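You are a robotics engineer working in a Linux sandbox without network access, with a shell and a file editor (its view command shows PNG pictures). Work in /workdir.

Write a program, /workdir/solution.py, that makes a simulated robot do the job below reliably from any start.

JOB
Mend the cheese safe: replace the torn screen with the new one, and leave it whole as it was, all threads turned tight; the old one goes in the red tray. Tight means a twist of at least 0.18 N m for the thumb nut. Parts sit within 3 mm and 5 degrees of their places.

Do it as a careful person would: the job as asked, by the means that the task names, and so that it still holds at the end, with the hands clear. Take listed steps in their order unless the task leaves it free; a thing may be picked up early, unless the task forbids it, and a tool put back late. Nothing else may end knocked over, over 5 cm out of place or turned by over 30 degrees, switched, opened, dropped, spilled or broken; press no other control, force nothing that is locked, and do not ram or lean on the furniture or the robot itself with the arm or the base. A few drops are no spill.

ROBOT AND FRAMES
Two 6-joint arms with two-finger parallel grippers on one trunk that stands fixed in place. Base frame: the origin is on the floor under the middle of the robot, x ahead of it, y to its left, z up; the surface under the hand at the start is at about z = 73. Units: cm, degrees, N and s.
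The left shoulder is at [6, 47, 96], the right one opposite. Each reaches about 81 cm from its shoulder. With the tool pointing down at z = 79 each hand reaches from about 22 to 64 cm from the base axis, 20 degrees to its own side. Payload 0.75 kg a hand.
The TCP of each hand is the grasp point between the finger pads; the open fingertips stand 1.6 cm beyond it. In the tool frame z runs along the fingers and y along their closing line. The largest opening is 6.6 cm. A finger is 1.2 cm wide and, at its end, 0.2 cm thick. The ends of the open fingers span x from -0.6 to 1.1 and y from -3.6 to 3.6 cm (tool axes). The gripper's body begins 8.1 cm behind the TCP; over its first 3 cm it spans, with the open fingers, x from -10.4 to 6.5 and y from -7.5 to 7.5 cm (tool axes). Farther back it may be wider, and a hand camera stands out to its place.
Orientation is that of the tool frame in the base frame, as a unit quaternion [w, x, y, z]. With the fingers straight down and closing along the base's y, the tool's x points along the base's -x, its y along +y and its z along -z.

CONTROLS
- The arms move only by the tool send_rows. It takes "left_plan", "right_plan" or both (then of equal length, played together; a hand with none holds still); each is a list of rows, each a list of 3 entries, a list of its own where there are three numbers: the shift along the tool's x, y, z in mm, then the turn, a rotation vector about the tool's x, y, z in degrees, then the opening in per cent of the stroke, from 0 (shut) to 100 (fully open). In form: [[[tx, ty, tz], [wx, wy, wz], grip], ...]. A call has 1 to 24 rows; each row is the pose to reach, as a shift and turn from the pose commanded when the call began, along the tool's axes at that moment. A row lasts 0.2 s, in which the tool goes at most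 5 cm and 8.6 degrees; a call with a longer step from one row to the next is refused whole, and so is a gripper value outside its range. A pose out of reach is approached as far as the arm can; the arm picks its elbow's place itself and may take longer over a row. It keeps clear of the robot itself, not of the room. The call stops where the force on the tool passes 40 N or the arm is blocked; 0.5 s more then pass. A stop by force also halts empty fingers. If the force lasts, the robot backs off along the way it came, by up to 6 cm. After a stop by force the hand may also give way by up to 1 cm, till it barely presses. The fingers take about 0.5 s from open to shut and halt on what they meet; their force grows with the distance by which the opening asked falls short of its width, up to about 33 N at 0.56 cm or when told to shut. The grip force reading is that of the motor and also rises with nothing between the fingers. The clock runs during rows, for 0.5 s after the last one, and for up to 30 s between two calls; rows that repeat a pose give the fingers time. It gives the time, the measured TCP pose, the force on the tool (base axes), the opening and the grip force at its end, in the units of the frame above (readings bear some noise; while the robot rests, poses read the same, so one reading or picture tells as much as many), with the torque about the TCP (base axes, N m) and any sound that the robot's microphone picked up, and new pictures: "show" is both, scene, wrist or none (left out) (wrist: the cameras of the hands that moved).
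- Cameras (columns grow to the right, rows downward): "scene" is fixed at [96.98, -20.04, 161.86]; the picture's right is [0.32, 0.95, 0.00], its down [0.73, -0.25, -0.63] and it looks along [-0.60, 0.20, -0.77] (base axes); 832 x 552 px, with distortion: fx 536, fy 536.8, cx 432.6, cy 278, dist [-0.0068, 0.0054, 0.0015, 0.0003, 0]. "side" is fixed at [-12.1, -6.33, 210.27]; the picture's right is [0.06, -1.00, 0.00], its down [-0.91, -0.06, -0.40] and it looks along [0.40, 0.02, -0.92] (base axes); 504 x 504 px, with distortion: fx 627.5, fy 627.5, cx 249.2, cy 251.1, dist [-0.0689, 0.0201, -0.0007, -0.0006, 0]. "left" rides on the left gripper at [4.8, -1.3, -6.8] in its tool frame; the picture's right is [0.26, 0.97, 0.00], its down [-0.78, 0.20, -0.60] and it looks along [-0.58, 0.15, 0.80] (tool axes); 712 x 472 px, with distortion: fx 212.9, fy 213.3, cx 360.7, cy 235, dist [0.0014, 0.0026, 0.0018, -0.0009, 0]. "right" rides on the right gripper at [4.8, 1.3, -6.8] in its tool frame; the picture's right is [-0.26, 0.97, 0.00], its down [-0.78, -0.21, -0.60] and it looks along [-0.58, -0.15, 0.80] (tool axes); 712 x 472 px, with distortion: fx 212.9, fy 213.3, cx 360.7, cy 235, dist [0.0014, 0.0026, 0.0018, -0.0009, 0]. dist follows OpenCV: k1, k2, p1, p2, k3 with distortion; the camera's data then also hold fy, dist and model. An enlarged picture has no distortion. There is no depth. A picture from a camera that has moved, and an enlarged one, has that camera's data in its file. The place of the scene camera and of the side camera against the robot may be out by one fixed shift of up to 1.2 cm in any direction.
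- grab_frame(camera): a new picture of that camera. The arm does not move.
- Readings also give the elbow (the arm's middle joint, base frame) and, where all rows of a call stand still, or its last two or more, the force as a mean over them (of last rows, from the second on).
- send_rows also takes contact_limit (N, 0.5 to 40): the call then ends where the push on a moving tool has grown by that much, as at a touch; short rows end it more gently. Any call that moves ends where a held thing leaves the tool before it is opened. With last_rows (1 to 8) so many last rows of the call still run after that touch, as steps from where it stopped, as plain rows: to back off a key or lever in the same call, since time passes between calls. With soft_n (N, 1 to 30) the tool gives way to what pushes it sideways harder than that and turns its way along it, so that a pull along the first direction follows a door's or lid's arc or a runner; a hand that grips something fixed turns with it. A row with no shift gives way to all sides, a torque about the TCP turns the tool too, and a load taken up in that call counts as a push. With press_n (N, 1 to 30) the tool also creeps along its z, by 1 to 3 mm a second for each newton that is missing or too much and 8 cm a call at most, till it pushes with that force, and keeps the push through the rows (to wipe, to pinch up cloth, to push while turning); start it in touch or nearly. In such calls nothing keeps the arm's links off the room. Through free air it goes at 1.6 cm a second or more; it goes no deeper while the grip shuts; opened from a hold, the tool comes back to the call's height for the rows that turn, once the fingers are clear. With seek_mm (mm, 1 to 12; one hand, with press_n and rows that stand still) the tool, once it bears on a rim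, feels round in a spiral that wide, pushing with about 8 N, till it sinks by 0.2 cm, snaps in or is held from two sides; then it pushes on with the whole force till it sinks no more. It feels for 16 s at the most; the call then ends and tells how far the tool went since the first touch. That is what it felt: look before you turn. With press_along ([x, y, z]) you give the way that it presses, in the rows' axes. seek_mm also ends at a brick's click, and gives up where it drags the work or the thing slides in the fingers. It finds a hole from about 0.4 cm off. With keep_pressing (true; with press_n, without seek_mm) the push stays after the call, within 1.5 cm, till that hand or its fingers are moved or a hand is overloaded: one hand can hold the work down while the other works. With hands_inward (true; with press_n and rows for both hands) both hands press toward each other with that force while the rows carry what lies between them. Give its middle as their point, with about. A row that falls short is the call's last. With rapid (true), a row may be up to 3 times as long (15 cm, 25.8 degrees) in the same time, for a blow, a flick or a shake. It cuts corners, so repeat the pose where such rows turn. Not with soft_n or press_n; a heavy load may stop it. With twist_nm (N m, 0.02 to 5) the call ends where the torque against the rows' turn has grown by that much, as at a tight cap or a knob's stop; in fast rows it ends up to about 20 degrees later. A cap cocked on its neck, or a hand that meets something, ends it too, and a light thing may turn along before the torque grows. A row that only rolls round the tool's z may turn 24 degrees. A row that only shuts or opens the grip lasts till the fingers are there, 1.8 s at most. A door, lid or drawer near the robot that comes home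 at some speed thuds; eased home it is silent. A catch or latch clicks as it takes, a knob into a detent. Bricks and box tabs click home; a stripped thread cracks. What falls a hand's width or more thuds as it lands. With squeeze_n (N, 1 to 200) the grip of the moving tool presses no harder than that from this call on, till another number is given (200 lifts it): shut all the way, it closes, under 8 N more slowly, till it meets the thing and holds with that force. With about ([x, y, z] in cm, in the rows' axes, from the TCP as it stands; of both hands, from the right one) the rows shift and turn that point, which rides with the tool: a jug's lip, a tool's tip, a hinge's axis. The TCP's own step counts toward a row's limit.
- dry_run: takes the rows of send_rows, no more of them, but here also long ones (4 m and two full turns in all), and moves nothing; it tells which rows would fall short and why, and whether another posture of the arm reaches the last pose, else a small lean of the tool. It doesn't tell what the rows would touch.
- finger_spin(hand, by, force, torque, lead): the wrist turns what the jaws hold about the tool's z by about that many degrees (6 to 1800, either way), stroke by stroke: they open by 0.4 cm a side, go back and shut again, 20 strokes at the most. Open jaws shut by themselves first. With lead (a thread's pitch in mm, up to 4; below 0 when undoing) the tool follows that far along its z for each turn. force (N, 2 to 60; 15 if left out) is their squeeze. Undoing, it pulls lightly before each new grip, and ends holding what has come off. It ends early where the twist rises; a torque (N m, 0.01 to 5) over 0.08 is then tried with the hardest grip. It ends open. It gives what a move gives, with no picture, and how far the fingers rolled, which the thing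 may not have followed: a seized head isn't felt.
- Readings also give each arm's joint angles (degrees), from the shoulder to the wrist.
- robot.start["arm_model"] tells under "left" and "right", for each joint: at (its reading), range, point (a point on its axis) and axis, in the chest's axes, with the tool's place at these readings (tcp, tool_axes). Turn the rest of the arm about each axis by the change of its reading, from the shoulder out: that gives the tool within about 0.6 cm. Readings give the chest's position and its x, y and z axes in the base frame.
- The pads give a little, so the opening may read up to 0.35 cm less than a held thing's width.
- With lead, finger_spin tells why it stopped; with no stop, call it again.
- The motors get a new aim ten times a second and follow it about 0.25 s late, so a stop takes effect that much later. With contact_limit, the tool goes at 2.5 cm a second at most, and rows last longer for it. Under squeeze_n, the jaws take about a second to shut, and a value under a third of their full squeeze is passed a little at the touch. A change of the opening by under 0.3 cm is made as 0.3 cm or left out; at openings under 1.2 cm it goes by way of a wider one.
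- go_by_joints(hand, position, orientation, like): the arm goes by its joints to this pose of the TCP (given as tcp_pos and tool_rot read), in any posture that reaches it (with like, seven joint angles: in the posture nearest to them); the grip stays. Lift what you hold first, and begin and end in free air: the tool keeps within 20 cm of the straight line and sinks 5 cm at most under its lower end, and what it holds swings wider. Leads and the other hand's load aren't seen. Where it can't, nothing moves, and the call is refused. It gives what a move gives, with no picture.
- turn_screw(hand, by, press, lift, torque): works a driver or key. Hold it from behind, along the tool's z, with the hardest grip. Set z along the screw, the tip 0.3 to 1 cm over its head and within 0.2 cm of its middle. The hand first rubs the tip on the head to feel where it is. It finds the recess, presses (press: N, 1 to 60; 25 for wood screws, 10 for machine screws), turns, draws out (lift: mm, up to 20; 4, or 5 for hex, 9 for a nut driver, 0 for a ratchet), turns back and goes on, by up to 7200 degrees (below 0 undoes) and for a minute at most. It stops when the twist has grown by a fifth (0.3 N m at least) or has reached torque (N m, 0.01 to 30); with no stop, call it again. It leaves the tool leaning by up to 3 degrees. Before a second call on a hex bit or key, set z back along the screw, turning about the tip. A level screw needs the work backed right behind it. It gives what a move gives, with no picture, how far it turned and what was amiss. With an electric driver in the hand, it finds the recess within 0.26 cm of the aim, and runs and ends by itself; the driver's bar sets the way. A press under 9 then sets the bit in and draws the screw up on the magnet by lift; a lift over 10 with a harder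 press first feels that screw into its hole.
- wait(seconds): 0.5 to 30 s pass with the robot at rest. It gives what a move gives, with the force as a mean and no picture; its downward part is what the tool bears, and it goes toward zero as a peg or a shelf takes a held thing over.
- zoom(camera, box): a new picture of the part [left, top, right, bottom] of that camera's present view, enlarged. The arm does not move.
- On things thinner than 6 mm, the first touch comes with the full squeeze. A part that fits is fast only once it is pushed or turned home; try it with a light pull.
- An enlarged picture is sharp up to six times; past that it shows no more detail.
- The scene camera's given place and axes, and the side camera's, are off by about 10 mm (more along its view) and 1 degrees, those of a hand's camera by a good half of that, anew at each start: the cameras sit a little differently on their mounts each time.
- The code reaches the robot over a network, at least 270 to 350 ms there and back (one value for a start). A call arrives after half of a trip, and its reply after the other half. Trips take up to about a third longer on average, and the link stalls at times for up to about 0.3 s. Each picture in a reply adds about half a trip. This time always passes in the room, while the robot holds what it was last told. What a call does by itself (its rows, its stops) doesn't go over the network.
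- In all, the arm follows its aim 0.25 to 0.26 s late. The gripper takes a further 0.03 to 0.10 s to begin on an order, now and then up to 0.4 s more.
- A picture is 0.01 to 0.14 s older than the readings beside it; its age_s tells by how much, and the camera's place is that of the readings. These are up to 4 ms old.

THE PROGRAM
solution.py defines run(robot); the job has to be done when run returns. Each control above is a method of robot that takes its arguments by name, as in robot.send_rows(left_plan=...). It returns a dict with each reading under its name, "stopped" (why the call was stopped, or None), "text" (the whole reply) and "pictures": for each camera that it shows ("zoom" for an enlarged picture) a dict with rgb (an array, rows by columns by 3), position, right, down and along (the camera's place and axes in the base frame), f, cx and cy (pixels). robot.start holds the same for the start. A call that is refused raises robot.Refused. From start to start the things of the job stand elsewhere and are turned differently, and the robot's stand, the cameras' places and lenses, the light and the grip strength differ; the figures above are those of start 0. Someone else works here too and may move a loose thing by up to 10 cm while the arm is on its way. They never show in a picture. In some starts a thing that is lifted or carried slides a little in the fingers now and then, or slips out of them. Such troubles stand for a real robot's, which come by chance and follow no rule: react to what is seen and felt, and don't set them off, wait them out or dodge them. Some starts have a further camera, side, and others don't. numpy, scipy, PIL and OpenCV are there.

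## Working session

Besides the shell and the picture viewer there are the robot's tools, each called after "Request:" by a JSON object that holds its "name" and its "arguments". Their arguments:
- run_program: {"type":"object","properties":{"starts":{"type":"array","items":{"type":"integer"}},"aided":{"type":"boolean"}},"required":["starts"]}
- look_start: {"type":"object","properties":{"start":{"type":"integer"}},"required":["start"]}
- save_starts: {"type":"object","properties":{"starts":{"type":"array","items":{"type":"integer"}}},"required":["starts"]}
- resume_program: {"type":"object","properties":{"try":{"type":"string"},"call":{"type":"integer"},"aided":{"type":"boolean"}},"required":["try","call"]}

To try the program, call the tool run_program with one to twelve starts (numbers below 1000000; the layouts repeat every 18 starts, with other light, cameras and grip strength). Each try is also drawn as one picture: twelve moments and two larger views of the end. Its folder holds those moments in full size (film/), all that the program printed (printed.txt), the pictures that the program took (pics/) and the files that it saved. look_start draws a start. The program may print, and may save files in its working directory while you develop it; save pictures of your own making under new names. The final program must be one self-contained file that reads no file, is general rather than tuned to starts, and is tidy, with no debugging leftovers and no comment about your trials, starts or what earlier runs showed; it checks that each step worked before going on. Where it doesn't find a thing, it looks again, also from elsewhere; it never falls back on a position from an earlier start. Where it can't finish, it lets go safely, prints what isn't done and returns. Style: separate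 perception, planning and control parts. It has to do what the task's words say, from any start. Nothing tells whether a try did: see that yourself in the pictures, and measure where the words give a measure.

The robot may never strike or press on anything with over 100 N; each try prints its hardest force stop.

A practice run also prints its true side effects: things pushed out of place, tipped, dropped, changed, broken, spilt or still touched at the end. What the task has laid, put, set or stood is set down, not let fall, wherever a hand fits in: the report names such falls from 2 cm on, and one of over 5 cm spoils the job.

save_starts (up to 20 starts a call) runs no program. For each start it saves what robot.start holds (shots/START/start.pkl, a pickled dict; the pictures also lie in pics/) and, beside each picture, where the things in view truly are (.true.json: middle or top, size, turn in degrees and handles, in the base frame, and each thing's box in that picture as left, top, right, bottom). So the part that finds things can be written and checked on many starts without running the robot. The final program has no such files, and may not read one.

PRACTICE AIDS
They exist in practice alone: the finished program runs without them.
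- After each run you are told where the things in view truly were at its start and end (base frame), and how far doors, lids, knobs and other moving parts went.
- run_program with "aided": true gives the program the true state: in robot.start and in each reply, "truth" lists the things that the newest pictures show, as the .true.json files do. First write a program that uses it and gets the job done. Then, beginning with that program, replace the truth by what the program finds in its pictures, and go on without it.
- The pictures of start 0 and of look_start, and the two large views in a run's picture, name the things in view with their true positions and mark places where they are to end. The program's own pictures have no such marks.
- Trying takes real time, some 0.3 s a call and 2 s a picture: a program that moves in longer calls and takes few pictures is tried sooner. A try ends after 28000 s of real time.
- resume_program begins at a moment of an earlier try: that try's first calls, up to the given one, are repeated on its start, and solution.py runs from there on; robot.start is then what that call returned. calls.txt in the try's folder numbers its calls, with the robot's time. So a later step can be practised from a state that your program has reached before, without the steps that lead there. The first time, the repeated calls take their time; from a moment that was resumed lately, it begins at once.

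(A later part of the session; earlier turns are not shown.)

```bash
cd /workdir; cat src/e_search.py src/f_plan.py
```

```text
# ======================================================================== perception: searching the table

GRID = np.stack(np.meshgrid(np.arange(0.0, 101), np.arange(-85.0, 86), indexing="ij"), -1)


def seen_from_above(picture, camera, height):
    """A picture's colours over the grid at some height; black where it shows nothing."""
    points = apply(inv(camera), np.dstack([GRID, np.full(GRID.shape[:2], height)]))
    pixels = picture.project(points)
    return picture.colours(pixels) * (picture.inside(pixels, 1) & (points[..., 2] > 2))[..., None]


def tint(rgb):
    return (rgb + 3) / (rgb.sum(-1, keepdims=True) + 9)


class Survey:
    """A picture laid over the table, for finding things by their colours and for finding free room."""

    def __init__(self, world, picture):
        self.picture, self.camera = picture, world.pose(picture.camera + " camera")
        self.height = world.pose("table")[2, 3]
        middle = seen_from_above(picture, self.camera, self.height)[40:80, 45:125].reshape(-1, 3)
        middle = middle[~is_black(middle)]
        self.table = np.median(middle, 0) if len(middle) > 200 else np.zeros(3)

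    def is_table(self, rgb):
        shade = rgb.sum(-1) / (self.table.sum() + 1)
        return (norm(tint(rgb) - tint(self.table), axis=-1) < 0.022) & (shade > 0.45) & (shade < 1.6)

    def mask(self, colour, height):
        rgb = seen_from_above(self.picture, self.camera, self.height + height)
        if colour == "pale":
            return np.float32(is_white(rgb) & ~self.is_table(rgb))
        return np.float32(self.is_table(rgb) if colour == "table" else COLOURS[colour](rgb))

    def best_place(self, shape, allowed):
        """The score and the pose on the table at which a thing's marks fit best."""
        masks = {key: self.mask(*key) for key in {(colour, z) for _, _, z, colour, _ in shape.marks}}
        masks = {key: np.pad(cv2.GaussianBlur(mask, (0, 0), 0.6), 16) for key, mask in masks.items()}
        found = []
        for yaw in range(-90, 90, 5):
            score = np.zeros(GRID.shape[:2], np.float32)
            for x, y, z, colour, weight in shape.marks:
                row, column = np.round(rot_z(yaw)[:2, :2] @ (x, y) + 16).astype(int)
                score += weight * masks[colour, z][row:row + len(score), column:column + score.shape[1]]
            cell = np.unravel_index(np.argmax(score * allowed), score.shape)
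            found.append((float(score[cell]), frame(rot_z(yaw), (*GRID[cell], 0))))
        return max(found, key=lambda place: place[0])


def likely_places(surveys, shape, allowed):
    """Where the pictures show a thing, the place with the most support first."""
    found = [survey.best_place(shape, allowed) for survey in surveys]

    def support(place):
        return place[0] ** 3 + sum(score ** 3 for score, pose in found if norm(pose[:2, 3] - place[1][:2, 3]) < 6)

    return [pose for score, pose in sorted(found, key=support, reverse=True) if score > 0.25]


def near(point, distance):
    return norm(GRID - point[:2], axis=-1) < distance


def bare_table(surveys):
    """For each cell of the grid, how far it is from the nearest one not seen to be bare table."""
    bare = np.uint8(np.max([survey.mask("table", 0) for survey in surveys], 0))
    bare = cv2.morphologyEx(bare, cv2.MORPH_CLOSE, np.ones((2, 2), np.uint8))
    return cv2.distanceTransform(np.pad(bare, 1), cv2.DIST_L2, 5)[1:-1, 1:-1]


def tear_area(world, picture, slot):
    """How much of a tear's red-brown rim a picture shows in the mesh of one of the safe's slots, in square cm."""
    cells = np.stack(np.meshgrid(0, np.arange(-4.8, 4.9, 0.1), np.arange(2.0, 11, 0.1)), -1)[:, 0]
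    pixels = picture.project(apply(world.within(picture.camera + " camera", "safe") @ SLOTS[slot], cells))
    r, g, b = np.moveaxis(picture.colours(pixels), -1, 0)
    rusty = np.uint8((r > 1.22 * g) & (g > 1.04 * b) & (r > 30) & picture.inside(pixels))
    return 0.01 * cv2.morphologyEx(rusty, cv2.MORPH_TOPHAT, np.ones((11, 11), np.uint8)).sum()


# ======================================================================== planning

class Bulk:
    """Placed solids, merged for quick distance tests."""

    def __init__(self, placed):
        pairs = [(pose, solid) for pose, solids in placed for solid in solids]
        self.points = np.vstack([apply(pose, solid.wire) for pose, solid in pairs]).astype(np.float32)
        most = max(len(solid.planes) for _, solid in pairs)
        self.planes = np.stack([np.resize(solid.planes, (most, 4)) @ inv(pose) for pose, solid in pairs], 1)

    def distance(self, pose, points):
        """A lower bound on the distance to points that are given in a frame at `pose`."""
        planes = (self.planes @ pose).astype(np.float32)
        return float((planes[..., :3] @ points.T + planes[..., 3:]).max(0).min())

    def gap(self, pose, other):
        """How far this bulk, put at `pose`, stays from another."""
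        return min(other.distance(pose, self.points), self.distance(inv(pose), other.points))


def upright_grip(height, deep, yaw, lean):
    """A hand's pose on an upright round part: the pads at `height`, the fingertips `deep` below that."""
    aside = lean / 140
    reach = (deep - (0.78 - aside) * np.sin(np.radians(lean))) / np.cos(np.radians(lean))
    return frame(pointing(yaw, lean), (0, 0, height)) @ shift(-aside, 0, reach - FINGER_END)


def nut_grip(yaw, lean, raised=0.0):
    return upright_grip(NUT_MIDDLE, 0.7 + np.clip(raised, 0, 0.3), yaw, lean)


def knob_grip(yaw, lean):
    return upright_grip(KNOB_MIDDLE, 1.1, yaw, lean)


def bar_grip(along, lean, roll):
    """A hand's pose on a screen's top bar."""
    return frame(pointing(90, lean) @ rot_z(roll), (0, along, SCREEN_TALL - 0.75)) @ shift(z=1.25 - FINGER_END)


def side_grip(way, roll):
    """A hand's pose on the middle of one of a screen's side bars."""
    return frame(rot([90 * way, 0, 0]), (0, 0, SCREEN_TALL / 2)) @ shift(z=SCREEN_HALF - SCREEN_TALL) @ bar_grip(0, 0, roll)


# How a part is felt into place: the two ends that have to enter, how far they are swept across and along the line
# between them, how far the first is drawn in along that line, how much higher the second is held meanwhile, and how
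# far off in x and y an end may seem that truly is in. A nut's two ends are as good as one.
Fitting = namedtuple("Fitting", "ends across along inset rake slack")
NUT_FITTING = Fitting(np.array([(0, y, 0) for y in span(0.01)]), 0.27, 0.27, 0, 0, (0.45, 0.45))
ROOF_FITTING = Fitting(np.array([(*stud[:2, 3], 0) for stud in STUDS]), 0.28, 0.28, 0, 1.1, (0.7, 0.7))
SCREEN_FITTING = Fitting(np.array([(0, y, 0) for y in span(SCREEN_HALF)]), 0.35, 0, 0.22, 1.1, (0.33, 0.55))


def with_ends(fitting, offsets):
    """The pose that shifts a part's two ends by the given offsets."""
    half = fitting.ends[0]
    return frame(rot(np.degrees(np.cross(half, offsets[0] - offsets[1])) / (2 * half @ half)), np.mean(offsets, 0))


def sweep(fitting, lead, entered, height, phase):
    """Row by row, the offsets of a part's ends while the leading end, or after it the other, is swept at a height."""
    along = fitting.ends[lead] / norm(fitting.ends[lead])
    across, rows = np.cross(along, UP), np.minimum(np.arange(1, 23), 20)[:, None]
    swell = np.minimum(1, 1.2 * np.sin(rows * np.pi / 20))
    x, y = swell * np.sin(rows * 0.8 + phase), swell * np.cos(rows * 0.8 + phase)
    if entered:
        both = (0.6 * fitting.along * y + 0.8 * fitting.inset * np.minimum(1, 2 * swell)) * along
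        ends = [both - 0.6 * UP, both + 1.15 * fitting.across * x * across + height * UP]
    else:
        both = fitting.across * x * across + (fitting.along * y - fitting.inset) * along + height * UP
        ends = [both, both + fitting.rake * UP]
    return np.roll(np.stack(ends, 1), lead, 1)


def raised(pose, *heights):
    return [shift(z=height) @ pose for height in heights]


def longest_run(flags):
    """The slice of the longest run of true values."""
    edges = np.flatnonzero(np.diff(np.r_[0, flags, 0].astype(int))).reshape(-1, 2)
    return slice(*max(edges, key=np.ptp, default=(0, 0)))


Strokes = namedtuple("Strokes", "side lean yaws helper")
# Where a screen stands: the poses that it may have, its lift, what is around it, and the reach that is to be spared.
Stand = namedtuple("Stand", "poses lift around spare")


class Planner:
    """Chooses grips, places and routes that the arms can reach without meeting anything."""
    REACH = 59.3

    def __init__(self, world):
        self.world = world
        self.bare, self.setbacks = None, 0

    def bearing(self, side, point):
        return heading(point - self.world.arms[side].shoulder)

    def by_distance(self, point):
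        """The arms, the nearer one first."""
        return sorted(self.world.arms, key=lambda side: norm(point - self.world.arms[side].shoulder))

    def posture(self, side, pose, spare=0.0):
        """The joint angles for a pose, or None where the arm cannot take it well, with some reach to spare."""
        arm = self.world.arms[side]
        if not 22 < arm.stretch(pose) < self.REACH - spare:
            return None
        joints = arm.posture(pose)
        within = (joints > arm.limits[:, 0] + 8) & (joints < arm.limits[:, 1] - 8)
        return joints if within.all() and joints[4] > 18 and abs(joints[3]) < 100 else None

    def reaches(self, side, poses, spare=0.0):
        """Whether an arm can go through the poses without turning its wrist round."""
        postures = []
        for pose in poses:
            postures.append(self.posture(side, pose, spare))
            if postures[-1] is None or abs(postures[-1] - postures[0]).max() > 120:
                return False
        return True

    def body(self, side):
        """A hand with what it holds, in its tool frame."""
        world = self.world
        return Bulk([(world.within(side, name), world.shape(name).bulk) for name in [side, *world.held(side)]])

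    def room(self, side, without=()):
        """All that a hand must keep clear of."""
        world = self.world
        names = {*world.things, *world.arms} - {side, *world.held(side), *without}
        return Bulk([(np.eye(4), [ROBOT_BEAM])] + [(world.pose(name), world.shape(name).bulk) for name in names])

    def fits(self, side, poses, body, room, margin):
        return self.reaches(side, poses) and all(body.gap(pose, room) > margin for pose in poses)

    # -------------------------------------------------------------------- routes and views

    def overhead(self, side, pose, height):
        """A pose raised to some height, and drawn in towards the shoulder as far as that takes."""
        inward = rot_z(self.bearing(side, pose[:3, 3])) @ (-1, 0, 0)
        pose = shift(z=max(height - pose[2, 3], 0)) @ pose
        for _ in range(20):
            if self.world.arms[side].stretch(pose) < self.REACH - 0.5:
                break
            pose = shift(*inward) @ pose
        return pose

    def joint_path(self, side, stops):
        arm = self.world.arms[side]
        path = []
        for a, b in zip(stops, stops[1:]):
            first, last = arm.inverse(a), arm.inverse(b)
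            count = int(max(abs(last - first).max() / 6, norm(b[:3, 3] - a[:3, 3]) / 3)) + 1
            path += [arm.forward(joints) for joints in np.linspace(first, last, count + 1)[1:]]
        return path

    def route(self, side, target, margin=3.0):
        """Poses from where a hand is to `target`: directly if that is clear, else by a detour, or None."""
        start, body, room = self.world.pose(side), self.body(side), self.room(side)
        arm, ends = self.world.arms[side], [(pose[:3, 3], body.gap(pose, room)) for pose in (start, target)]

        def shortfall(pose):
            wanted = min(margin, *(gap - 0.2 + 0.15 * norm(pose[:3, 3] - point) for point, gap in ends))
            return (wanted - body.gap(pose, room)) / max(wanted, 0.3)

        out, back = (self.overhead(side, pose @ shift(z=-9), 0) for pose in (start, target))
        detours = [[], [back], [out], [out, back]]
        for height in (97, 102, 107, 112, 117):
            up, over = self.overhead(side, start, height), self.overhead(side, target, height)
            detours += [[up], [over], [up, over]]
        detours += [[first, self.rest(side), last] for first, last in product((out, up), (back, over))]
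        tried = []
        for detour in detours:
            if not all(arm.manages(stop, arm.posture(stop) - (0, 0, 0, 0, 4, 0)) for stop in detour):
                continue
            path = self.joint_path(side, [start, *detour, target])
            tried.append((max(map(shortfall, path)), path))
            if tried[-1][0] <= 0:
                break
        worst, path = min(tried, key=lambda entry: entry[0])
        return path if worst < 0.55 else None

    def way_out(self, side):
        """The nearest pose above a hand that is well clear of everything."""
        pose, body, room = self.world.pose(side), self.body(side), self.room(side)
        ways = [self.overhead(side, pose, pose[2, 3] + height) for height in range(0, 17, 2)]
        return next((way for way in ways if body.gap(way, room) > 2), ways[2])

    def rest(self, side, swing=0):
        """A pose out of the other arm's way, from which the hand's camera overlooks the table."""
        shoulder = self.world.arms[side].shoulder
        way = (swing - 25) * np.sign(shoulder[1])
        return frame(pointing(way, 15), shoulder + rot_z(way) @ (24, 0, 14))

    def view(self, side, target, distance, bearings=None, leans=range(10, 61, 5), rolls=(0,)):
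        """The route to the first clear pose that points the hand at `target`, or None."""
        body, room = self.body(side), self.room(side)
        for bearing, lean, roll in product(bearings or [self.bearing(side, target)], leans, rolls):
            pose = frame(pointing(bearing, lean) @ rot_z(roll), target) @ shift(z=-distance)
            path = self.fits(side, [pose], body, room, 2.5) and self.route(side, pose)
            if path:
                return path
        return None

    # -------------------------------------------------------------------- nuts and roof

    def strokes(self, nut):
        """Which hand turns a nut, how it leans, through which headings, and where the other holds the roof."""
        best = max((self.strokes_by(side, nut) for side in OTHER), key=lambda plan: len(plan.yaws) - plan.lean / 8)
        if len(best.yaws) < 6:
            raise Trouble(f"neither hand has room to turn {nut}")
        return best

    def strokes_by(self, side, nut):
        place, body = shift(*self.world.pose(nut)[:3, 3]), Bulk([(np.eye(4), hand(4.0).bulk)])
        safe, room = Bulk([(self.world.pose("safe"), ROOFED_SAFE.bulk)]), self.room(side, (nut, "safe", *OTHER))

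        def clear(pose):
            return self.reaches(side, raised(pose, 0, 1)) and body.gap(pose, safe) > 0.3 and body.gap(pose, room) > 1.5

        yaws = self.bearing(side, place[:3, 3]) + np.arange(-150, 151, 4)
        sweeps = {lean: yaws[longest_run([clear(place @ nut_grip(yaw, lean)) for yaw in yaws])] for lean in range(0, 43, 6)}
        lean = max(sweeps, key=lambda lean: len(sweeps[lean]) - lean / 6)
        yaws, best = sweeps[lean], Strokes(side, lean, [], None)
        for helper in self.steadying(OTHER[side], place[:3, 3]):
            other = Bulk([(helper, hand(0.0).bulk)])
            free = yaws[longest_run([body.gap(place @ nut_grip(yaw, lean), other) > 2.2 for yaw in yaws])]
            if len(free) > 1.1 * len(best.yaws):
                best = Strokes(side, lean, free, helper)
            if len(best.yaws) >= 0.9 * len(yaws):
                break
        return best

    def steadying(self, side, away_from):
        """Poses in which shut fingers touch the roof, those far from a point first."""
        body, room = Bulk([(np.eye(4), hand(0.0).bulk)]), self.room(side, OTHER)
        points = sorted(apply(self.world.pose("safe"), ring(6.8, ROOF_TOP)), key=lambda point: -norm(point - away_from))
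        for point, lean, swing in product(points[:11], (45, 58, 30), (0, -30, 30)):
            pose = frame(pointing(self.bearing(side, point) + swing, lean), point) @ shift(-0.78, 0, -FINGER_END)
            if self.reaches(side, raised(pose, -1, 4)) and body.gap(shift(z=0.8) @ pose, room) > 0.7:
                yield pose

    def upright_hold(self, grip, name, lift, goal, without=()):
        """An arm, its grip's yaw and lean for lifting a round part, and the place that `goal` finds for that grip."""
        place, body = self.world.pose(name), Bulk([(np.eye(4), hand(4.5).bulk)])
        swings = [*np.roll((0, -25, 25), self.setbacks), -50, 50, -75, 75]
        for lean, side, swing in product(range(0, 43, 6), self.by_distance(place[:3, 3]), swings):
            yaw = self.bearing(side, place[:3, 3]) + swing
            pose = unturned(place) @ grip(yaw, lean)
            room = self.room(side, (name, self.world.root(name), "table", OTHER[side], *without))
            if self.fits(side, raised(pose, 0, lift), body, room, 1.5):
                found = goal(side, inv(place) @ pose)
                if found is not None:
                    return side, yaw, lean, found
        raise Trouble(f"neither hand can take {name}")

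    def setting(self, side, grip, places, lift, without=(), spare=0.0):
        """The first of some places at which a hand can put down what it holds by `grip`."""
        body, room = Bulk([(np.eye(4), hand(4.5).bulk)]), self.room(side, (*without, OTHER[side]))
        return next((place for place in places if self.reaches(side, raised(place @ grip, lift), spare)
                     and self.fits(side, raised(place @ grip, 0, lift), body, room, 0.25)), None)

    def spots(self, side, facing, half):
        """Places on the bare table for a square of some half width, the handiest for an arm first."""
        offsets = GRID - self.world.arms[side].shoulder[:2]
        bearings = np.degrees(np.arctan2(offsets[..., 1], offsets[..., 0]))
        bare, spots = np.pad(self.bare, 20), []
        for yaw in range(0, 360, 15):
            cells = np.round(apply(frame(rot_z(yaw)), ring(half, 0, 6) + ring(half / 2, 0))[:, :2] + 20).astype(int)
            free = np.min([bare[x:x + len(GRID), y:y + GRID.shape[1]] for x, y in cells], 0)
            swing = wrap(yaw + facing - bearings)
            score = np.minimum(free, 5) - abs(swing) / 50 - abs(norm(offsets, axis=-1) - 44) / 12
            usable = (free > 1.9) & (abs(swing) < 80) & (norm(offsets, axis=-1) < 75)
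            spots += [(score[x, y], *GRID[x, y], yaw) for x, y in np.argwhere(usable) if x % 2 == y % 2 == 0]
        return [frame(rot_z(yaw), (x, y, 0)) for _, x, y, yaw in sorted(spots, reverse=True)]

    def parking(self, side, name, grip):
        """A place on the bare table for a thing that is held by `grip`, or None. A wide thing may overhang a little."""
        half = extent(self.world.shape(name))[0]
        body = Bulk([(np.eye(4), self.world.shape(name).bulk), (grip, hand(4.5).bulk)])
        room = self.room(side, (name, "table", OTHER[side]))
        for share, margin in ((1, 3), (0.8, 2.5), (0.65, 1.8)):
            for spot in self.spots(side, heading(-grip[:3, 0]), share * half):
                place = self.world.pose("table") @ spot
                if body.gap(place, room) > margin and self.reaches(side, raised(place @ grip, 0, 8)):
                    return place
        return None

    # -------------------------------------------------------------------- screens

    def screen_hold(self, side, stands):
        """The plainest grip on a screen's top bar with which an arm can lift it out of each of some stands.

        Returns the grip and the screen's pose in each stand, or None.
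        """
        body, found = Bulk([(np.eye(4), hand(2.5).bulk)]), []
        grips = product(np.arange(-4, 4.1, 1), range(-60, 61, 5), (0, 180))
        for cost, *way in sorted((4 * abs(along) + abs(lean), along, lean, roll) for along, lean, roll in grips):
            if found and cost > found[0][0]:
                break
            grip = bar_grip(*way)
            poses = [self.pose_in(side, stand, grip, body) for stand in stands]
            if all(pose is not None for pose in poses):
                twist = max(abs(self.posture(side, pose @ grip)[5]) for pose in poses)
                found = sorted(found + [(cost + twist / 12, grip, poses)], key=lambda entry: entry[0])
        return found[0][1:] if found else None

    def pose_in(self, side, stand, grip, body):
        """The first of a stand's poses that an arm manages with a screen in some grip."""
        return next((pose for pose in stand.poses if self.reaches(side, raised(pose @ grip, stand.lift, 0), stand.spare)
                     and body.gap(pose @ grip, stand.around) > 0.5), None)

    def slot_stand(self, slot, turns=(0,), short=0.0, spare=0.0):
        """One of the safe's slots as a stand, in which the screen is held `short` of its seat."""
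        safe, others = self.world.pose("safe"), ("safe", "torn screen", "new screen", *OTHER)
        screens = [part for other in range(4) if other != slot for part in moved(SCREEN.bulk, SLOTS[other])]
        around = Bulk([(safe, SAFE_FRAME + screens)] + [(self.world.pose(name), self.world.shape(name).bulk)
                                                        for name in self.world.things if name not in others])
        poses = [safe @ SLOTS[slot] @ frame(rot_z(turn), (0, 0, short)) for turn in turns]
        return Stand(poses, SCREEN_LIFT - short, around, spare)

    def entry_stands(self, slot):
        """Ways of putting a screen into a slot, the easiest first."""
        for short, spare in ((0, 2.7), (0, 1.5), (0.7, 2.7), (0, 0.5), (0.7, 0.5), (1.4, 1.5), (1.4, 0), (2.5, 0)):
            yield self.slot_stand(slot, (0, 180), short, spare)

    def handover(self, giver, grip):
        """A screen's pose between the hands, and the grip in which the other hand takes it there."""
        taker, body = OTHER[giver], Bulk([(np.eye(4), hand(4.0).bulk)])
        loaded, room = self.body(giver), self.room(giver, OTHER)
        for x, y, z, yaw, turn, way, roll in product((36, 42, 30), (0, -6, 6), (105, 109), (0, 180), (45, -45, 30, -30, 60, -60),
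                                                     (-1, 1), (0, 180)):
            screen = frame(rot_z(yaw) @ rot([turn, 0, 0]), (x, y, z)) @ shift(z=-SCREEN_TALL / 2)
            giving, taking = screen @ grip, screen @ side_grip(way, roll)
            if (self.fits(giver, [giving, giving @ shift(z=-5)], loaded, room, 3)
                    and self.fits(taker, [taking, taking @ shift(z=-7)], body, room, 3)
                    and abs(self.posture(taker, taking)[5]) < 100 and body.gap(taking, Bulk([(giving, hand(4.0).bulk)])) > 2):
                return screen, side_grip(way, roll)
        raise Trouble("the hands cannot pass the screen to each other")

    def laying(self, side, opening):
        """How a hand that holds a screen by its side lays it in the tray.

        Returns the pose that stands the screen's far edge on the tray's floor, and the poses in which the open
        hand lets the near edge down on its lower finger and draws that finger out.
        """
        tray, body = self.world.pose("tray"), Bulk([(np.eye(4), hand(opening).bulk)])
        room, length = self.room(side, ("tray", "table", OTHER[side])), 2 * SCREEN_HALF
        ways = sorted(range(0, 360, 90), key=lambda way: abs(wrap(way + heading(tray[:3, 0]) - self.bearing(side, tray[:3, 3]))))
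        for way, slope, roll in product(ways, (55, 50, 60, 45, 65), (90, -90)):
            hinge = tray @ frame(rot_z(way)) @ shift(TRAY_INSIDE - 0.5, 0, TRAY_FLOOR)

            def leaning(angle, gap):
                edge = hinge @ frame(rot([0, angle, 0])) @ shift(-length) @ frame(rot([0, -angle, 0]))
                return edge @ frame(pointing(0, 90 - slope)) @ shift(-gap / 2, 0, 2 - FINGER_END) @ frame(rot_z(roll))

            lowest = np.degrees(np.arcsin((0.4 + 2 * np.sin(np.radians(slope))) / length))
            path = [leaning(angle, opening) for angle in np.linspace(slope - 7, lowest, 14)]
            backward = hinge[:3, :3] @ (-0.25, 0, 0.04)
            path += [shift(*backward * step) @ path[-1] for step in range(1, 7)]
            path += [path[-1] @ shift(z=-depth) for depth in (0.5, 1.5, 3, 5, 7)]
            standing = leaning(slope, SCREEN_THICK)
            if self.fits(side, [shift(z=5) @ standing, standing, *path[::4]], body, room, 2):
                return standing, path
        raise Trouble(f"the {side} hand cannot reach into the tray")
```

```bash
cd /workdir; cat src/g_control.py src/h_crew.py
```

```text
# ======================================================================== control

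class Stopped(Trouble):
    """The robot ended a move early."""


class Arm:
    """Takes one hand to true poses, making up for its joints' offsets, sag and friction.

    A joint comes to rest at its aim, plus its sag, less what it sticks. The sag, the sticking and the pose that
    the robot takes as commanded are only roughly known, and are learnt from every move through free air.
    """
    STICK = np.array([0.2, 0.7, 0.48, 0.11, 0.1, 0.26])
    SAG_DOUBT = np.full(6, 0.22)

    def __init__(self, robot, world, side):
        self.robot, self.world, self.side, self.kinematics = robot, world, side, world.arms[side]
        self.habits, self.grip, self.loaded = Belief(), 100.0, False
        self.habits.reset("sag", self.SAG_DOUBT)
        self.habits.reset("stick", 0.2 * self.STICK)
        self.take_in(robot.start)
        self.guess_command()

    def take_in(self, reply):
        self.reply = reply
        joints = self.reading("joint angles")[Kinematics.JOINTS]
        self.world.moved_to(self.side, self.kinematics.refined(joints, self.reading("tcp_pos")))
        self.world.openings[self.side] = self.opening

    def reading(self, name):
        return np.array(self.reply[f"{self.side}_{name}"])

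    @property
    def pose(self):
        return self.world.pose(self.side)

    @property
    def joints(self):
        return self.world.joints[self.side]

    @property
    def opening(self):
        return float(self.reading("opening"))

    @property
    def empty(self):
        return self.opening < 0.15

    @property
    def twist(self):
        """The torque that the wrist's last joint bears, with its friction."""
        return -float(self.reading("wrist_torque") @ self.pose[:3, 2])

    @property
    def stick(self):
        return self.STICK + self.habits.of("stick")

    def guess_command(self):
        """Begin anew from the readings, where the robot has moved the commanded pose by itself."""
        self.command, self.way = self.kinematics.forward(self.joints - self.kinematics.sag(self.joints)), np.zeros(6)
        self.pivot = shift(*self.command[:3, 3])
        self.habits.reset("command", (0.4, 0.4, 0.6, 0.6, 0.6, 0.6))

    def learn(self, travel):
        keep = np.full(6, np.exp(-abs(travel).max() / 12))
        self.habits.fade("sag", keep, self.SAG_DOUBT)
        self.habits.fade("stick", keep ** 0.25, 0.2 * self.STICK)
        tool, jacobian = self.kinematics.jacobian(self.joints)
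        levers = np.eye(6)
        levers[:3, 3:] = np.radians(np.cross(np.eye(3), tool[:3, 3] - self.pivot[:3, 3])).T
        sag = self.kinematics.sag(self.joints) + self.habits.of("sag")
        miss = self.joints - (self.kinematics.inverse(self.command) + sag - self.way * self.stick)
        noise = np.where((abs(travel) > 0.03) & (abs(self.way) > 0.9), 0.18, 0.1 + 3 * self.STICK)
        self.habits.measure(np.hstack([np.eye(6), -np.diag(self.way), np.linalg.solve(jacobian, levers)]), miss, noise)
        self.command = self.pivot @ nudge(self.habits.of("command")) @ inv(self.pivot) @ self.command
        self.habits.mean[self.habits.slots["command"]] = 0

    def send(self, commands, grips=None, free=True, **options):
        """Play commanded poses as rows. `free` tells that the hand touches nothing fixed."""
        grips, before = [self.grip] * len(commands) if grips is None else grips, self.joints
        for first in range(0, len(commands), 24):
            batch = list(zip(commands, grips))[first:first + 24]
            steps = [step_of(inv(self.command) @ command) for command, _ in batch]
            rows = [[(10 * step[:3]).tolist(), step[3:].tolist(), float(grip)] for step, (_, grip) in zip(steps, batch)]
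            self.take_in(self.robot.send_rows(**{self.side + "_plan": rows}, **options))
            self.command, self.grip = batch[-1]
            if self.reply["stopped"]:
                self.guess_command()
                raise Stopped(f"the {self.side} arm {self.reply['stopped']}")
            if self.loaded and self.empty:
                raise Stopped(f"the {self.side} hand has lost what it held")
        if free and abs(self.joints - before).max() > 0.1:
            self.learn(self.joints - before)

    def joints_for(self, pose):
        """The readings that the joints give when the hand truly is at `pose`."""
        return self.kinematics.inverse(pose) - self.world.offsets(self.side)

    def rows_to(self, last, command, widest=8.4):
        step = step_of(inv(last) @ command)
        count = int(max(norm(step[:3]) / 4.8, norm(step[3:]) / widest)) + 1
        return [blend(last, command, (row + 1) / count) for row in range(count)]

    def commands_for(self, poses, widest=8.4):
        """The commands that take the hand through true poses, each joint led by what it sticks."""
        commands, joints = [self.command], self.joints
        for pose in poses:
            ahead = self.joints_for(pose)
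            if not self.kinematics.manages(pose, ahead):
                raise Trouble(f"the {self.side} arm cannot take the pose that is needed")
            self.way, joints = np.clip(self.way + 8 * (ahead - joints), -1, 1), ahead
            sag = self.kinematics.sag(ahead) + self.habits.of("sag") * np.exp(-abs(ahead - self.joints).max() / 12)
            commands += self.rows_to(commands[-1], self.kinematics.forward(ahead - sag + self.way * self.stick), widest)
        return commands[1:]

    def follow(self, poses, **options):
        """Go through poses, easing into the last one."""
        before = poses[-2] if len(poses) > 1 else self.pose
        if norm(step_of(inv(before) @ poses[-1]) / (1, 1, 1, 3, 3, 3)) > 0.8:
            poses = poses[:-1] + [blend(before, poses[-1], share) for share in (0.55, 0.88, 1)]
        self.send(self.commands_for(poses), **options)

    def go(self, pose, pace=2.0, **options):
        """A straight move, at `pace` cm a row at the most."""
        start = self.pose
        step = step_of(inv(start) @ pose)
        count = int(max(norm(step[:3]) / pace, norm(step[3:]) / 6.8)) + 1
        self.follow([blend(start, pose, (row + 1) / count) for row in range(count)], **options)

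    def rise(self, height, pace=2.0, **options):
        self.go(shift(z=height) @ self.pose, pace, **options)

    def draw_up(self, height, pace):
        """Lift something out of its seat, making up for its weight."""
        target = shift(z=height) @ self.pose
        self.go(target, pace, free=False)
        self.settle(target, 0.3, 0.25)

    def settle(self, pose, across=0.07, upright=0.15, rounds=5):
        """Correct what friction has left of a move through free air."""
        for _ in range(rounds):
            error = pose[:3, 3] - self.pose[:3, 3]
            if norm(error[:2]) < across and abs(error[2]) < upright and norm(turn_of(pose @ inv(self.pose))) < 0.7:
                break
            short = self.joints_for(pose) - self.joints
            short *= abs(short) > 0.05
            way = np.where(short, np.sign(short), self.way)
            aim = self.kinematics.inverse(self.command) + 0.9 * short + 0.8 * (way - self.way) * self.stick
            self.way = way
            self.send(self.rows_to(self.command, self.kinematics.forward(aim)), free=False)

    def make_up(self, aim, borne=0.0):
        """Lead the next moves by most of what the hand has missed a pose by, but for the height that it is borne up."""
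        miss = self.joints - self.joints_for(shift(z=borne) @ aim)
        self.habits.mean[self.habits.slots["sag"]] += 0.7 * np.clip(miss, -1.5, 1.5)

    def open_to(self, opening):
        grip, self.loaded = min(100.0, 100 * opening / WIDEST), False
        if abs(grip - self.grip) > 1:
            self.send([self.command], [grip], free=False)

    def shut(self):
        self.send([self.command] * 3, [0.0] * 3, free=False)


class Moved(Trouble):
    """A thing is not where it was last seen."""

    def __init__(self, name):
        super().__init__(f"the {name} is not where it was")
        self.name = name


def on_table(across, turn):
    """The spread of a pose that is free only in the table's plane."""
    return across, across, 0, 0, 0, turn


class Crew:
    """Both arms with their eyes: getting about, finding things, taking them and putting them down."""
    AWAY = shift(z=-100)
    DRAGGED = (1.3, 1.3, 1.3, 8, 8, 8)

    def __init__(self, robot):
        self.robot, self.world = robot, World(robot.start)
        self.plan = Planner(self.world)
        self.arms = {side: Arm(robot, self.world, side) for side in OTHER}
        self.watchers = []

    def look(self, camera):
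        return self.world.picture(camera, self.robot.grab_frame(camera=camera)["pictures"][camera])

    def travel(self, side, pose):
        if norm(step_of(inv(pose) @ self.arms[side].pose) / (1, 1, 1, 4, 4, 4)) > 1.5:
            path = self.plan.route(side, pose)
            if path is None:
                raise Trouble(f"there is no clear way for the {side} arm")
            self.arms[side].follow(path)

    def retire(self, *sides):
        for side in sides or OTHER:
            self.travel(side, self.plan.rest(side))

    def withdraw(self, side):
        """Let go of anything that is not being carried, and draw the hand up clear of everything."""
        arm = self.arms[side]
        if not arm.loaded and arm.grip == 0 and not arm.empty:
            arm.open_to(arm.opening + 1.5)
        way = self.plan.way_out(side)
        if norm(way[:3, 3] - arm.pose[:3, 3]) > 1:
            arm.go(way, 0.7, free=False)

    def regard(self, side, target, distance, **ways):
        """Point a hand's camera at a place. Returns its picture, or None if the arm cannot get there."""
        path = self.plan.view(side, target, distance, **ways)
        if path is None:
            return None
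        self.arms[side].follow(path)
        return self.look(side)

    # -------------------------------------------------------------------- finding things

    def survey(self, swing=0):
        """Pictures of the whole table from all cameras."""
        for side in OTHER:
            self.travel(side, self.plan.rest(side, swing))
        return [Survey(self.world, self.look(camera)) for camera in self.world.cameras]

    def find(self, name, shape, spread=on_table(2, 5), area=GRID[..., 0] > 18):
        """Search the table for a thing, and make sure of it from close by."""
        world = self.world
        world.put(name, "table", self.AWAY, np.zeros(6), shape)
        for other, thing in world.things.items():
            if thing.shape is shape and world.pose(other)[2, 3] > 0:
                area = area & ~near(world.pose(other)[:3, 3], 2.5)
        for swing in (0, 25, -25):
            tried = []
            for place in likely_places(self.survey(swing), shape, area):
                if all(norm(place[:2, 3] - other[:2, 3]) > 5 for other in tried):
                    tried.append(place)
                    world.put(name, "table", place, spread)
                    if self.inspect(name, spread, area):
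                        return
                    world.put(name, "table", self.AWAY, np.zeros(6))
        raise Trouble(f"the {name} was not found")

    def views(self, name):
        """Pictures of a thing from close by, from two sides."""
        world, (half, height) = self.world, extent(self.world.shape(name))
        side = min(self.plan.by_distance(world.pose(name)[:3, 3]), key=lambda side: self.arms[side].loaded)
        self.retire(OTHER[side])
        for swing in (0, 40):
            middle = apply(world.pose(name), (0, 0, 0.85 * height))
            bearings = [self.plan.bearing(side, middle) + turn for turn in (swing, -swing, 0)]
            yield self.regard(side, middle, 8 + half, bearings=bearings)

    def inspect(self, name, spread, area):
        """Whether a thing that a survey has shown is truly there."""
        world = self.world
        for index, picture in enumerate(self.views(name)):
            if picture and index == 0:
                around = area & near(world.pose(name)[:3, 3], 12)
                world.put(name, "table", Survey(world, picture).best_place(world.shape(name), around)[1], spread)
                if picture.camera not in world.gains:
                    world.balance(picture)
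            if not picture or not world.observe(picture, name, search=True):
                return False
        return True

    def confirm(self, picture, name):
        """Make sure that a thing is where it should be, and learn from it and from what it stands on."""
        world, root = self.world, self.world.root(name)
        for slack, search in ((on_table(0.12, 0.8), False), (on_table(0.8, 4), True)):
            world.belief.loosen(root, np.multiply(slack, world.belief.spread(root) > 0))
            fits = [world.observe(picture, each, search=search) for each in dict.fromkeys((root, name))]
            if fits[-1] or (search and root == "safe" and fits[0] and fits[0].count > 80):
                return
        raise Moved(root)

    # -------------------------------------------------------------------- taking and putting

    def approach(self, side, name, grip, opening):
        """Bring an open hand down round a thing. `grip` gives the hand's pose from the thing's."""
        arm = self.arms[side]

        def target(height=0.0):
            return shift(z=height) @ grip(self.world.pose(name))

        arm.open_to(opening)
        self.travel(side, self.plan.overhead(side, target(), target(7)[2, 3]))
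        self.confirm(self.look(side), name)
        arm.go(target(2.8), 1.5)
        self.confirm(self.look(side), name)
        arm.go(target(), 0.7)
        self.confirm(self.look(side), name)
        arm.settle(target(), 0.15, 0.15, 3)

    def grasp(self, side, name, width):
        arm = self.arms[side]
        arm.shut()
        NOTE("grasp", name, side, arm.opening, arm.reading("grip_force"))
        if not width - 0.45 < arm.opening < width + 0.25:
            arm.open_to(width + 2)
            raise Moved(self.world.root(name))
        arm.loaded = True
        self.world.hold(name, side, self.world.within(side, name), (0.15, 0.2, 0.15, 1.5, 1.5, 1.5))
        self.world.observe(self.look(side), name)
        self.world.belief.loosen(side + " play", World.JOINT_PLAY)

    def feel(self, side, name):
        """See how a held thing lies in the hand. Returns the picture."""
        picture = self.look(side)
        self.world.track_held(name, [picture])
        return picture

    def holding(self, side, name, place):
        """The hand's pose that puts what it holds at `place`."""
        return place @ self.world.within(name, side)

    def set_down(self, side, name, place, opening):
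        arm, world = self.arms[side], self.world
        NOTE("park", name, place[:3, 3])
        self.travel(side, shift(z=6) @ self.holding(side, name, place))
        self.feel(side, name)
        arm.go(shift(z=1.2) @ self.holding(side, name, place), 1.2)
        self.feel(side, name)
        arm.go(shift(z=-0.15) @ self.holding(side, name, place), 0.3, free=False)
        place = levelled(world.within("table", name))
        arm.open_to(opening)
        world.put(name, "table", shift(z=-place[2, 3]) @ place, on_table(0.3, 2 * (world.shape(name) is not NUT)))
        arm.rise(6, 1.0)
        self.confirm(self.look(side), name)

    # -------------------------------------------------------------------- fitting things into the safe

    def watch(self, side, name):
        """See how a held thing stands on the safe, and return its pose there."""
        world, pictures = self.world, [self.look(camera) for camera in (side, *self.watchers)]
        for picture in pictures[:-1]:
            world.observe(picture, "safe")
        self.confirm(pictures[-1], "safe")
        world.track_held(name, pictures)
        for picture in pictures * (name + " stud" in world.things):
            world.observe(picture, name + " stud")
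        return world.within("safe", name)

    def over_safe(self, side, name, place, height=0.0):
        """The hand's pose that puts what it holds at some height over a place on the safe."""
        return shift(z=height) @ self.holding(side, name, self.world.pose("safe") @ place)

    def present(self, side, name, place, outside=0.0):
        """Bring a held thing over a place on the safe, and the other hand to where it can look on."""
        world, watcher, half = self.world, OTHER[side], max(extent(self.world.shape(name))[0], 4)
        beside = shift(*outside * place[:2, 3] / max(norm(place[:2, 3]), 1)) @ place
        above, self.watchers = self.over_safe(side, name, beside), []
        self.travel(side, self.plan.overhead(side, above, above[2, 3] + 3))
        self.feel(side, name)
        for swing in (-35, 35):
            middle = (world.pose("safe") @ place)[:3, 3] - (0, 0, 0.4 * half)
            bearings = [self.plan.bearing(watcher, middle) + turn for turn in (swing, swing / 2, 0)]
            path = self.plan.view(watcher, middle, 9 + 1.2 * half, bearings, (60, 50, 40))
            if path:
                self.arms[watcher].follow(path)
                self.watchers = [watcher]
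                self.watch(side, name)
        for stop in (beside, place)[not outside:]:
            self.arms[side].go(self.over_safe(side, name, stop, 1.4), 0.6)
            self.watch(side, name)

    def coax(self, side, name, places):
        """Take a held thing through poses on the safe. Returns the hand's last aim."""
        poses = [self.over_safe(side, name, place) for place in places]
        self.arms[side].send(self.arms[side].commands_for(poses), free=False)
        return poses[-1]

    def fit_in(self, side, name, mouth, fitting):
        """Feel a held part into the mouth of its place, one end after the other, each in ever lower sweeps."""
        def offsets():
            return apply(inv(mouth) @ self.world.within("safe", name), fitting.ends) - fitting.ends

        def within_reach(end):
            tilted = mouth @ with_ends(fitting, sweep(fitting, end, False, 0.6, 0)[-1])
            return self.plan.reaches(side, [self.over_safe(side, name, tilted)], spare=-0.4)

        heights, lead, entered, level = (0.6, 0.3, -0.1, -0.35, -0.55), self.plan.setbacks % 2, False, 0
        stood = self.world.pose("safe")
        for count in range(35):
            lead = next((end for end in (lead, 1 - lead) if entered or within_reach(end)), None)
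            if lead is None:
                raise Trouble(f"the {name} lies too far askew in the hand")
            aims, first = sweep(fitting, lead, entered, heights[level], 2.1 * count), offsets()
            first[:, 2] = np.maximum(first[:, 2], aims[0, :, 2])
            aim = self.coax(side, name, [mouth @ with_ends(fitting, ends) for ends in (first, first, *aims)])
            self.watch(side, name)
            height = offsets()[(lead + entered) % 2, 2]
            NOTE("felt", name, lead, entered, heights[level], (offsets() - aims[-1]).ravel())
            self.arms[side].make_up(aim, max(height - heights[level], 0) * (-0.28 < height < 0.25))
            NOTE("ends", offsets().ravel())
            low, astray = offsets()[:, 2] < -0.28, (abs(offsets()[:, :2]) > fitting.slack).any(1)
            inside = low & ~astray
            if inside.all():
                return
            if abs(offsets()).max() > 2.6 or norm(step_of(inv(stood) @ self.world.pose("safe")) / self.DRAGGED) > 1:
                break
            if inside.any() != entered or (low & astray).any():
                entered, level = inside.any(), int(not (low & astray).any())
            else:
                level = (level + 1) % len(heights)
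                lead = lead if level else 1 - lead
            lead = int(inside.argmax()) if entered else lead
        raise Trouble(f"the {name} would not go into its place")

    def push_home(self, side, name, seat):
        """Slide a part that has entered its place down to its seat, in stages."""
        height = (inv(seat) @ self.world.within("safe", name))[2, 3]
        stages = np.linspace(height, -0.3, int(height / 3.2) + 2)
        for top, bottom in zip(stages, stages[1:]):
            self.coax(side, name, raised(seat, *np.linspace(top, bottom, 10)[1:]))
            found = inv(seat) @ self.watch(side, name)
            NOTE("pushed", bottom, step_of(found), self.arms[side].reading("force"))
            if found[2, 3] > max(bottom + 0.9, 0.35):
                raise Trouble(f"the {name} has jammed")
```

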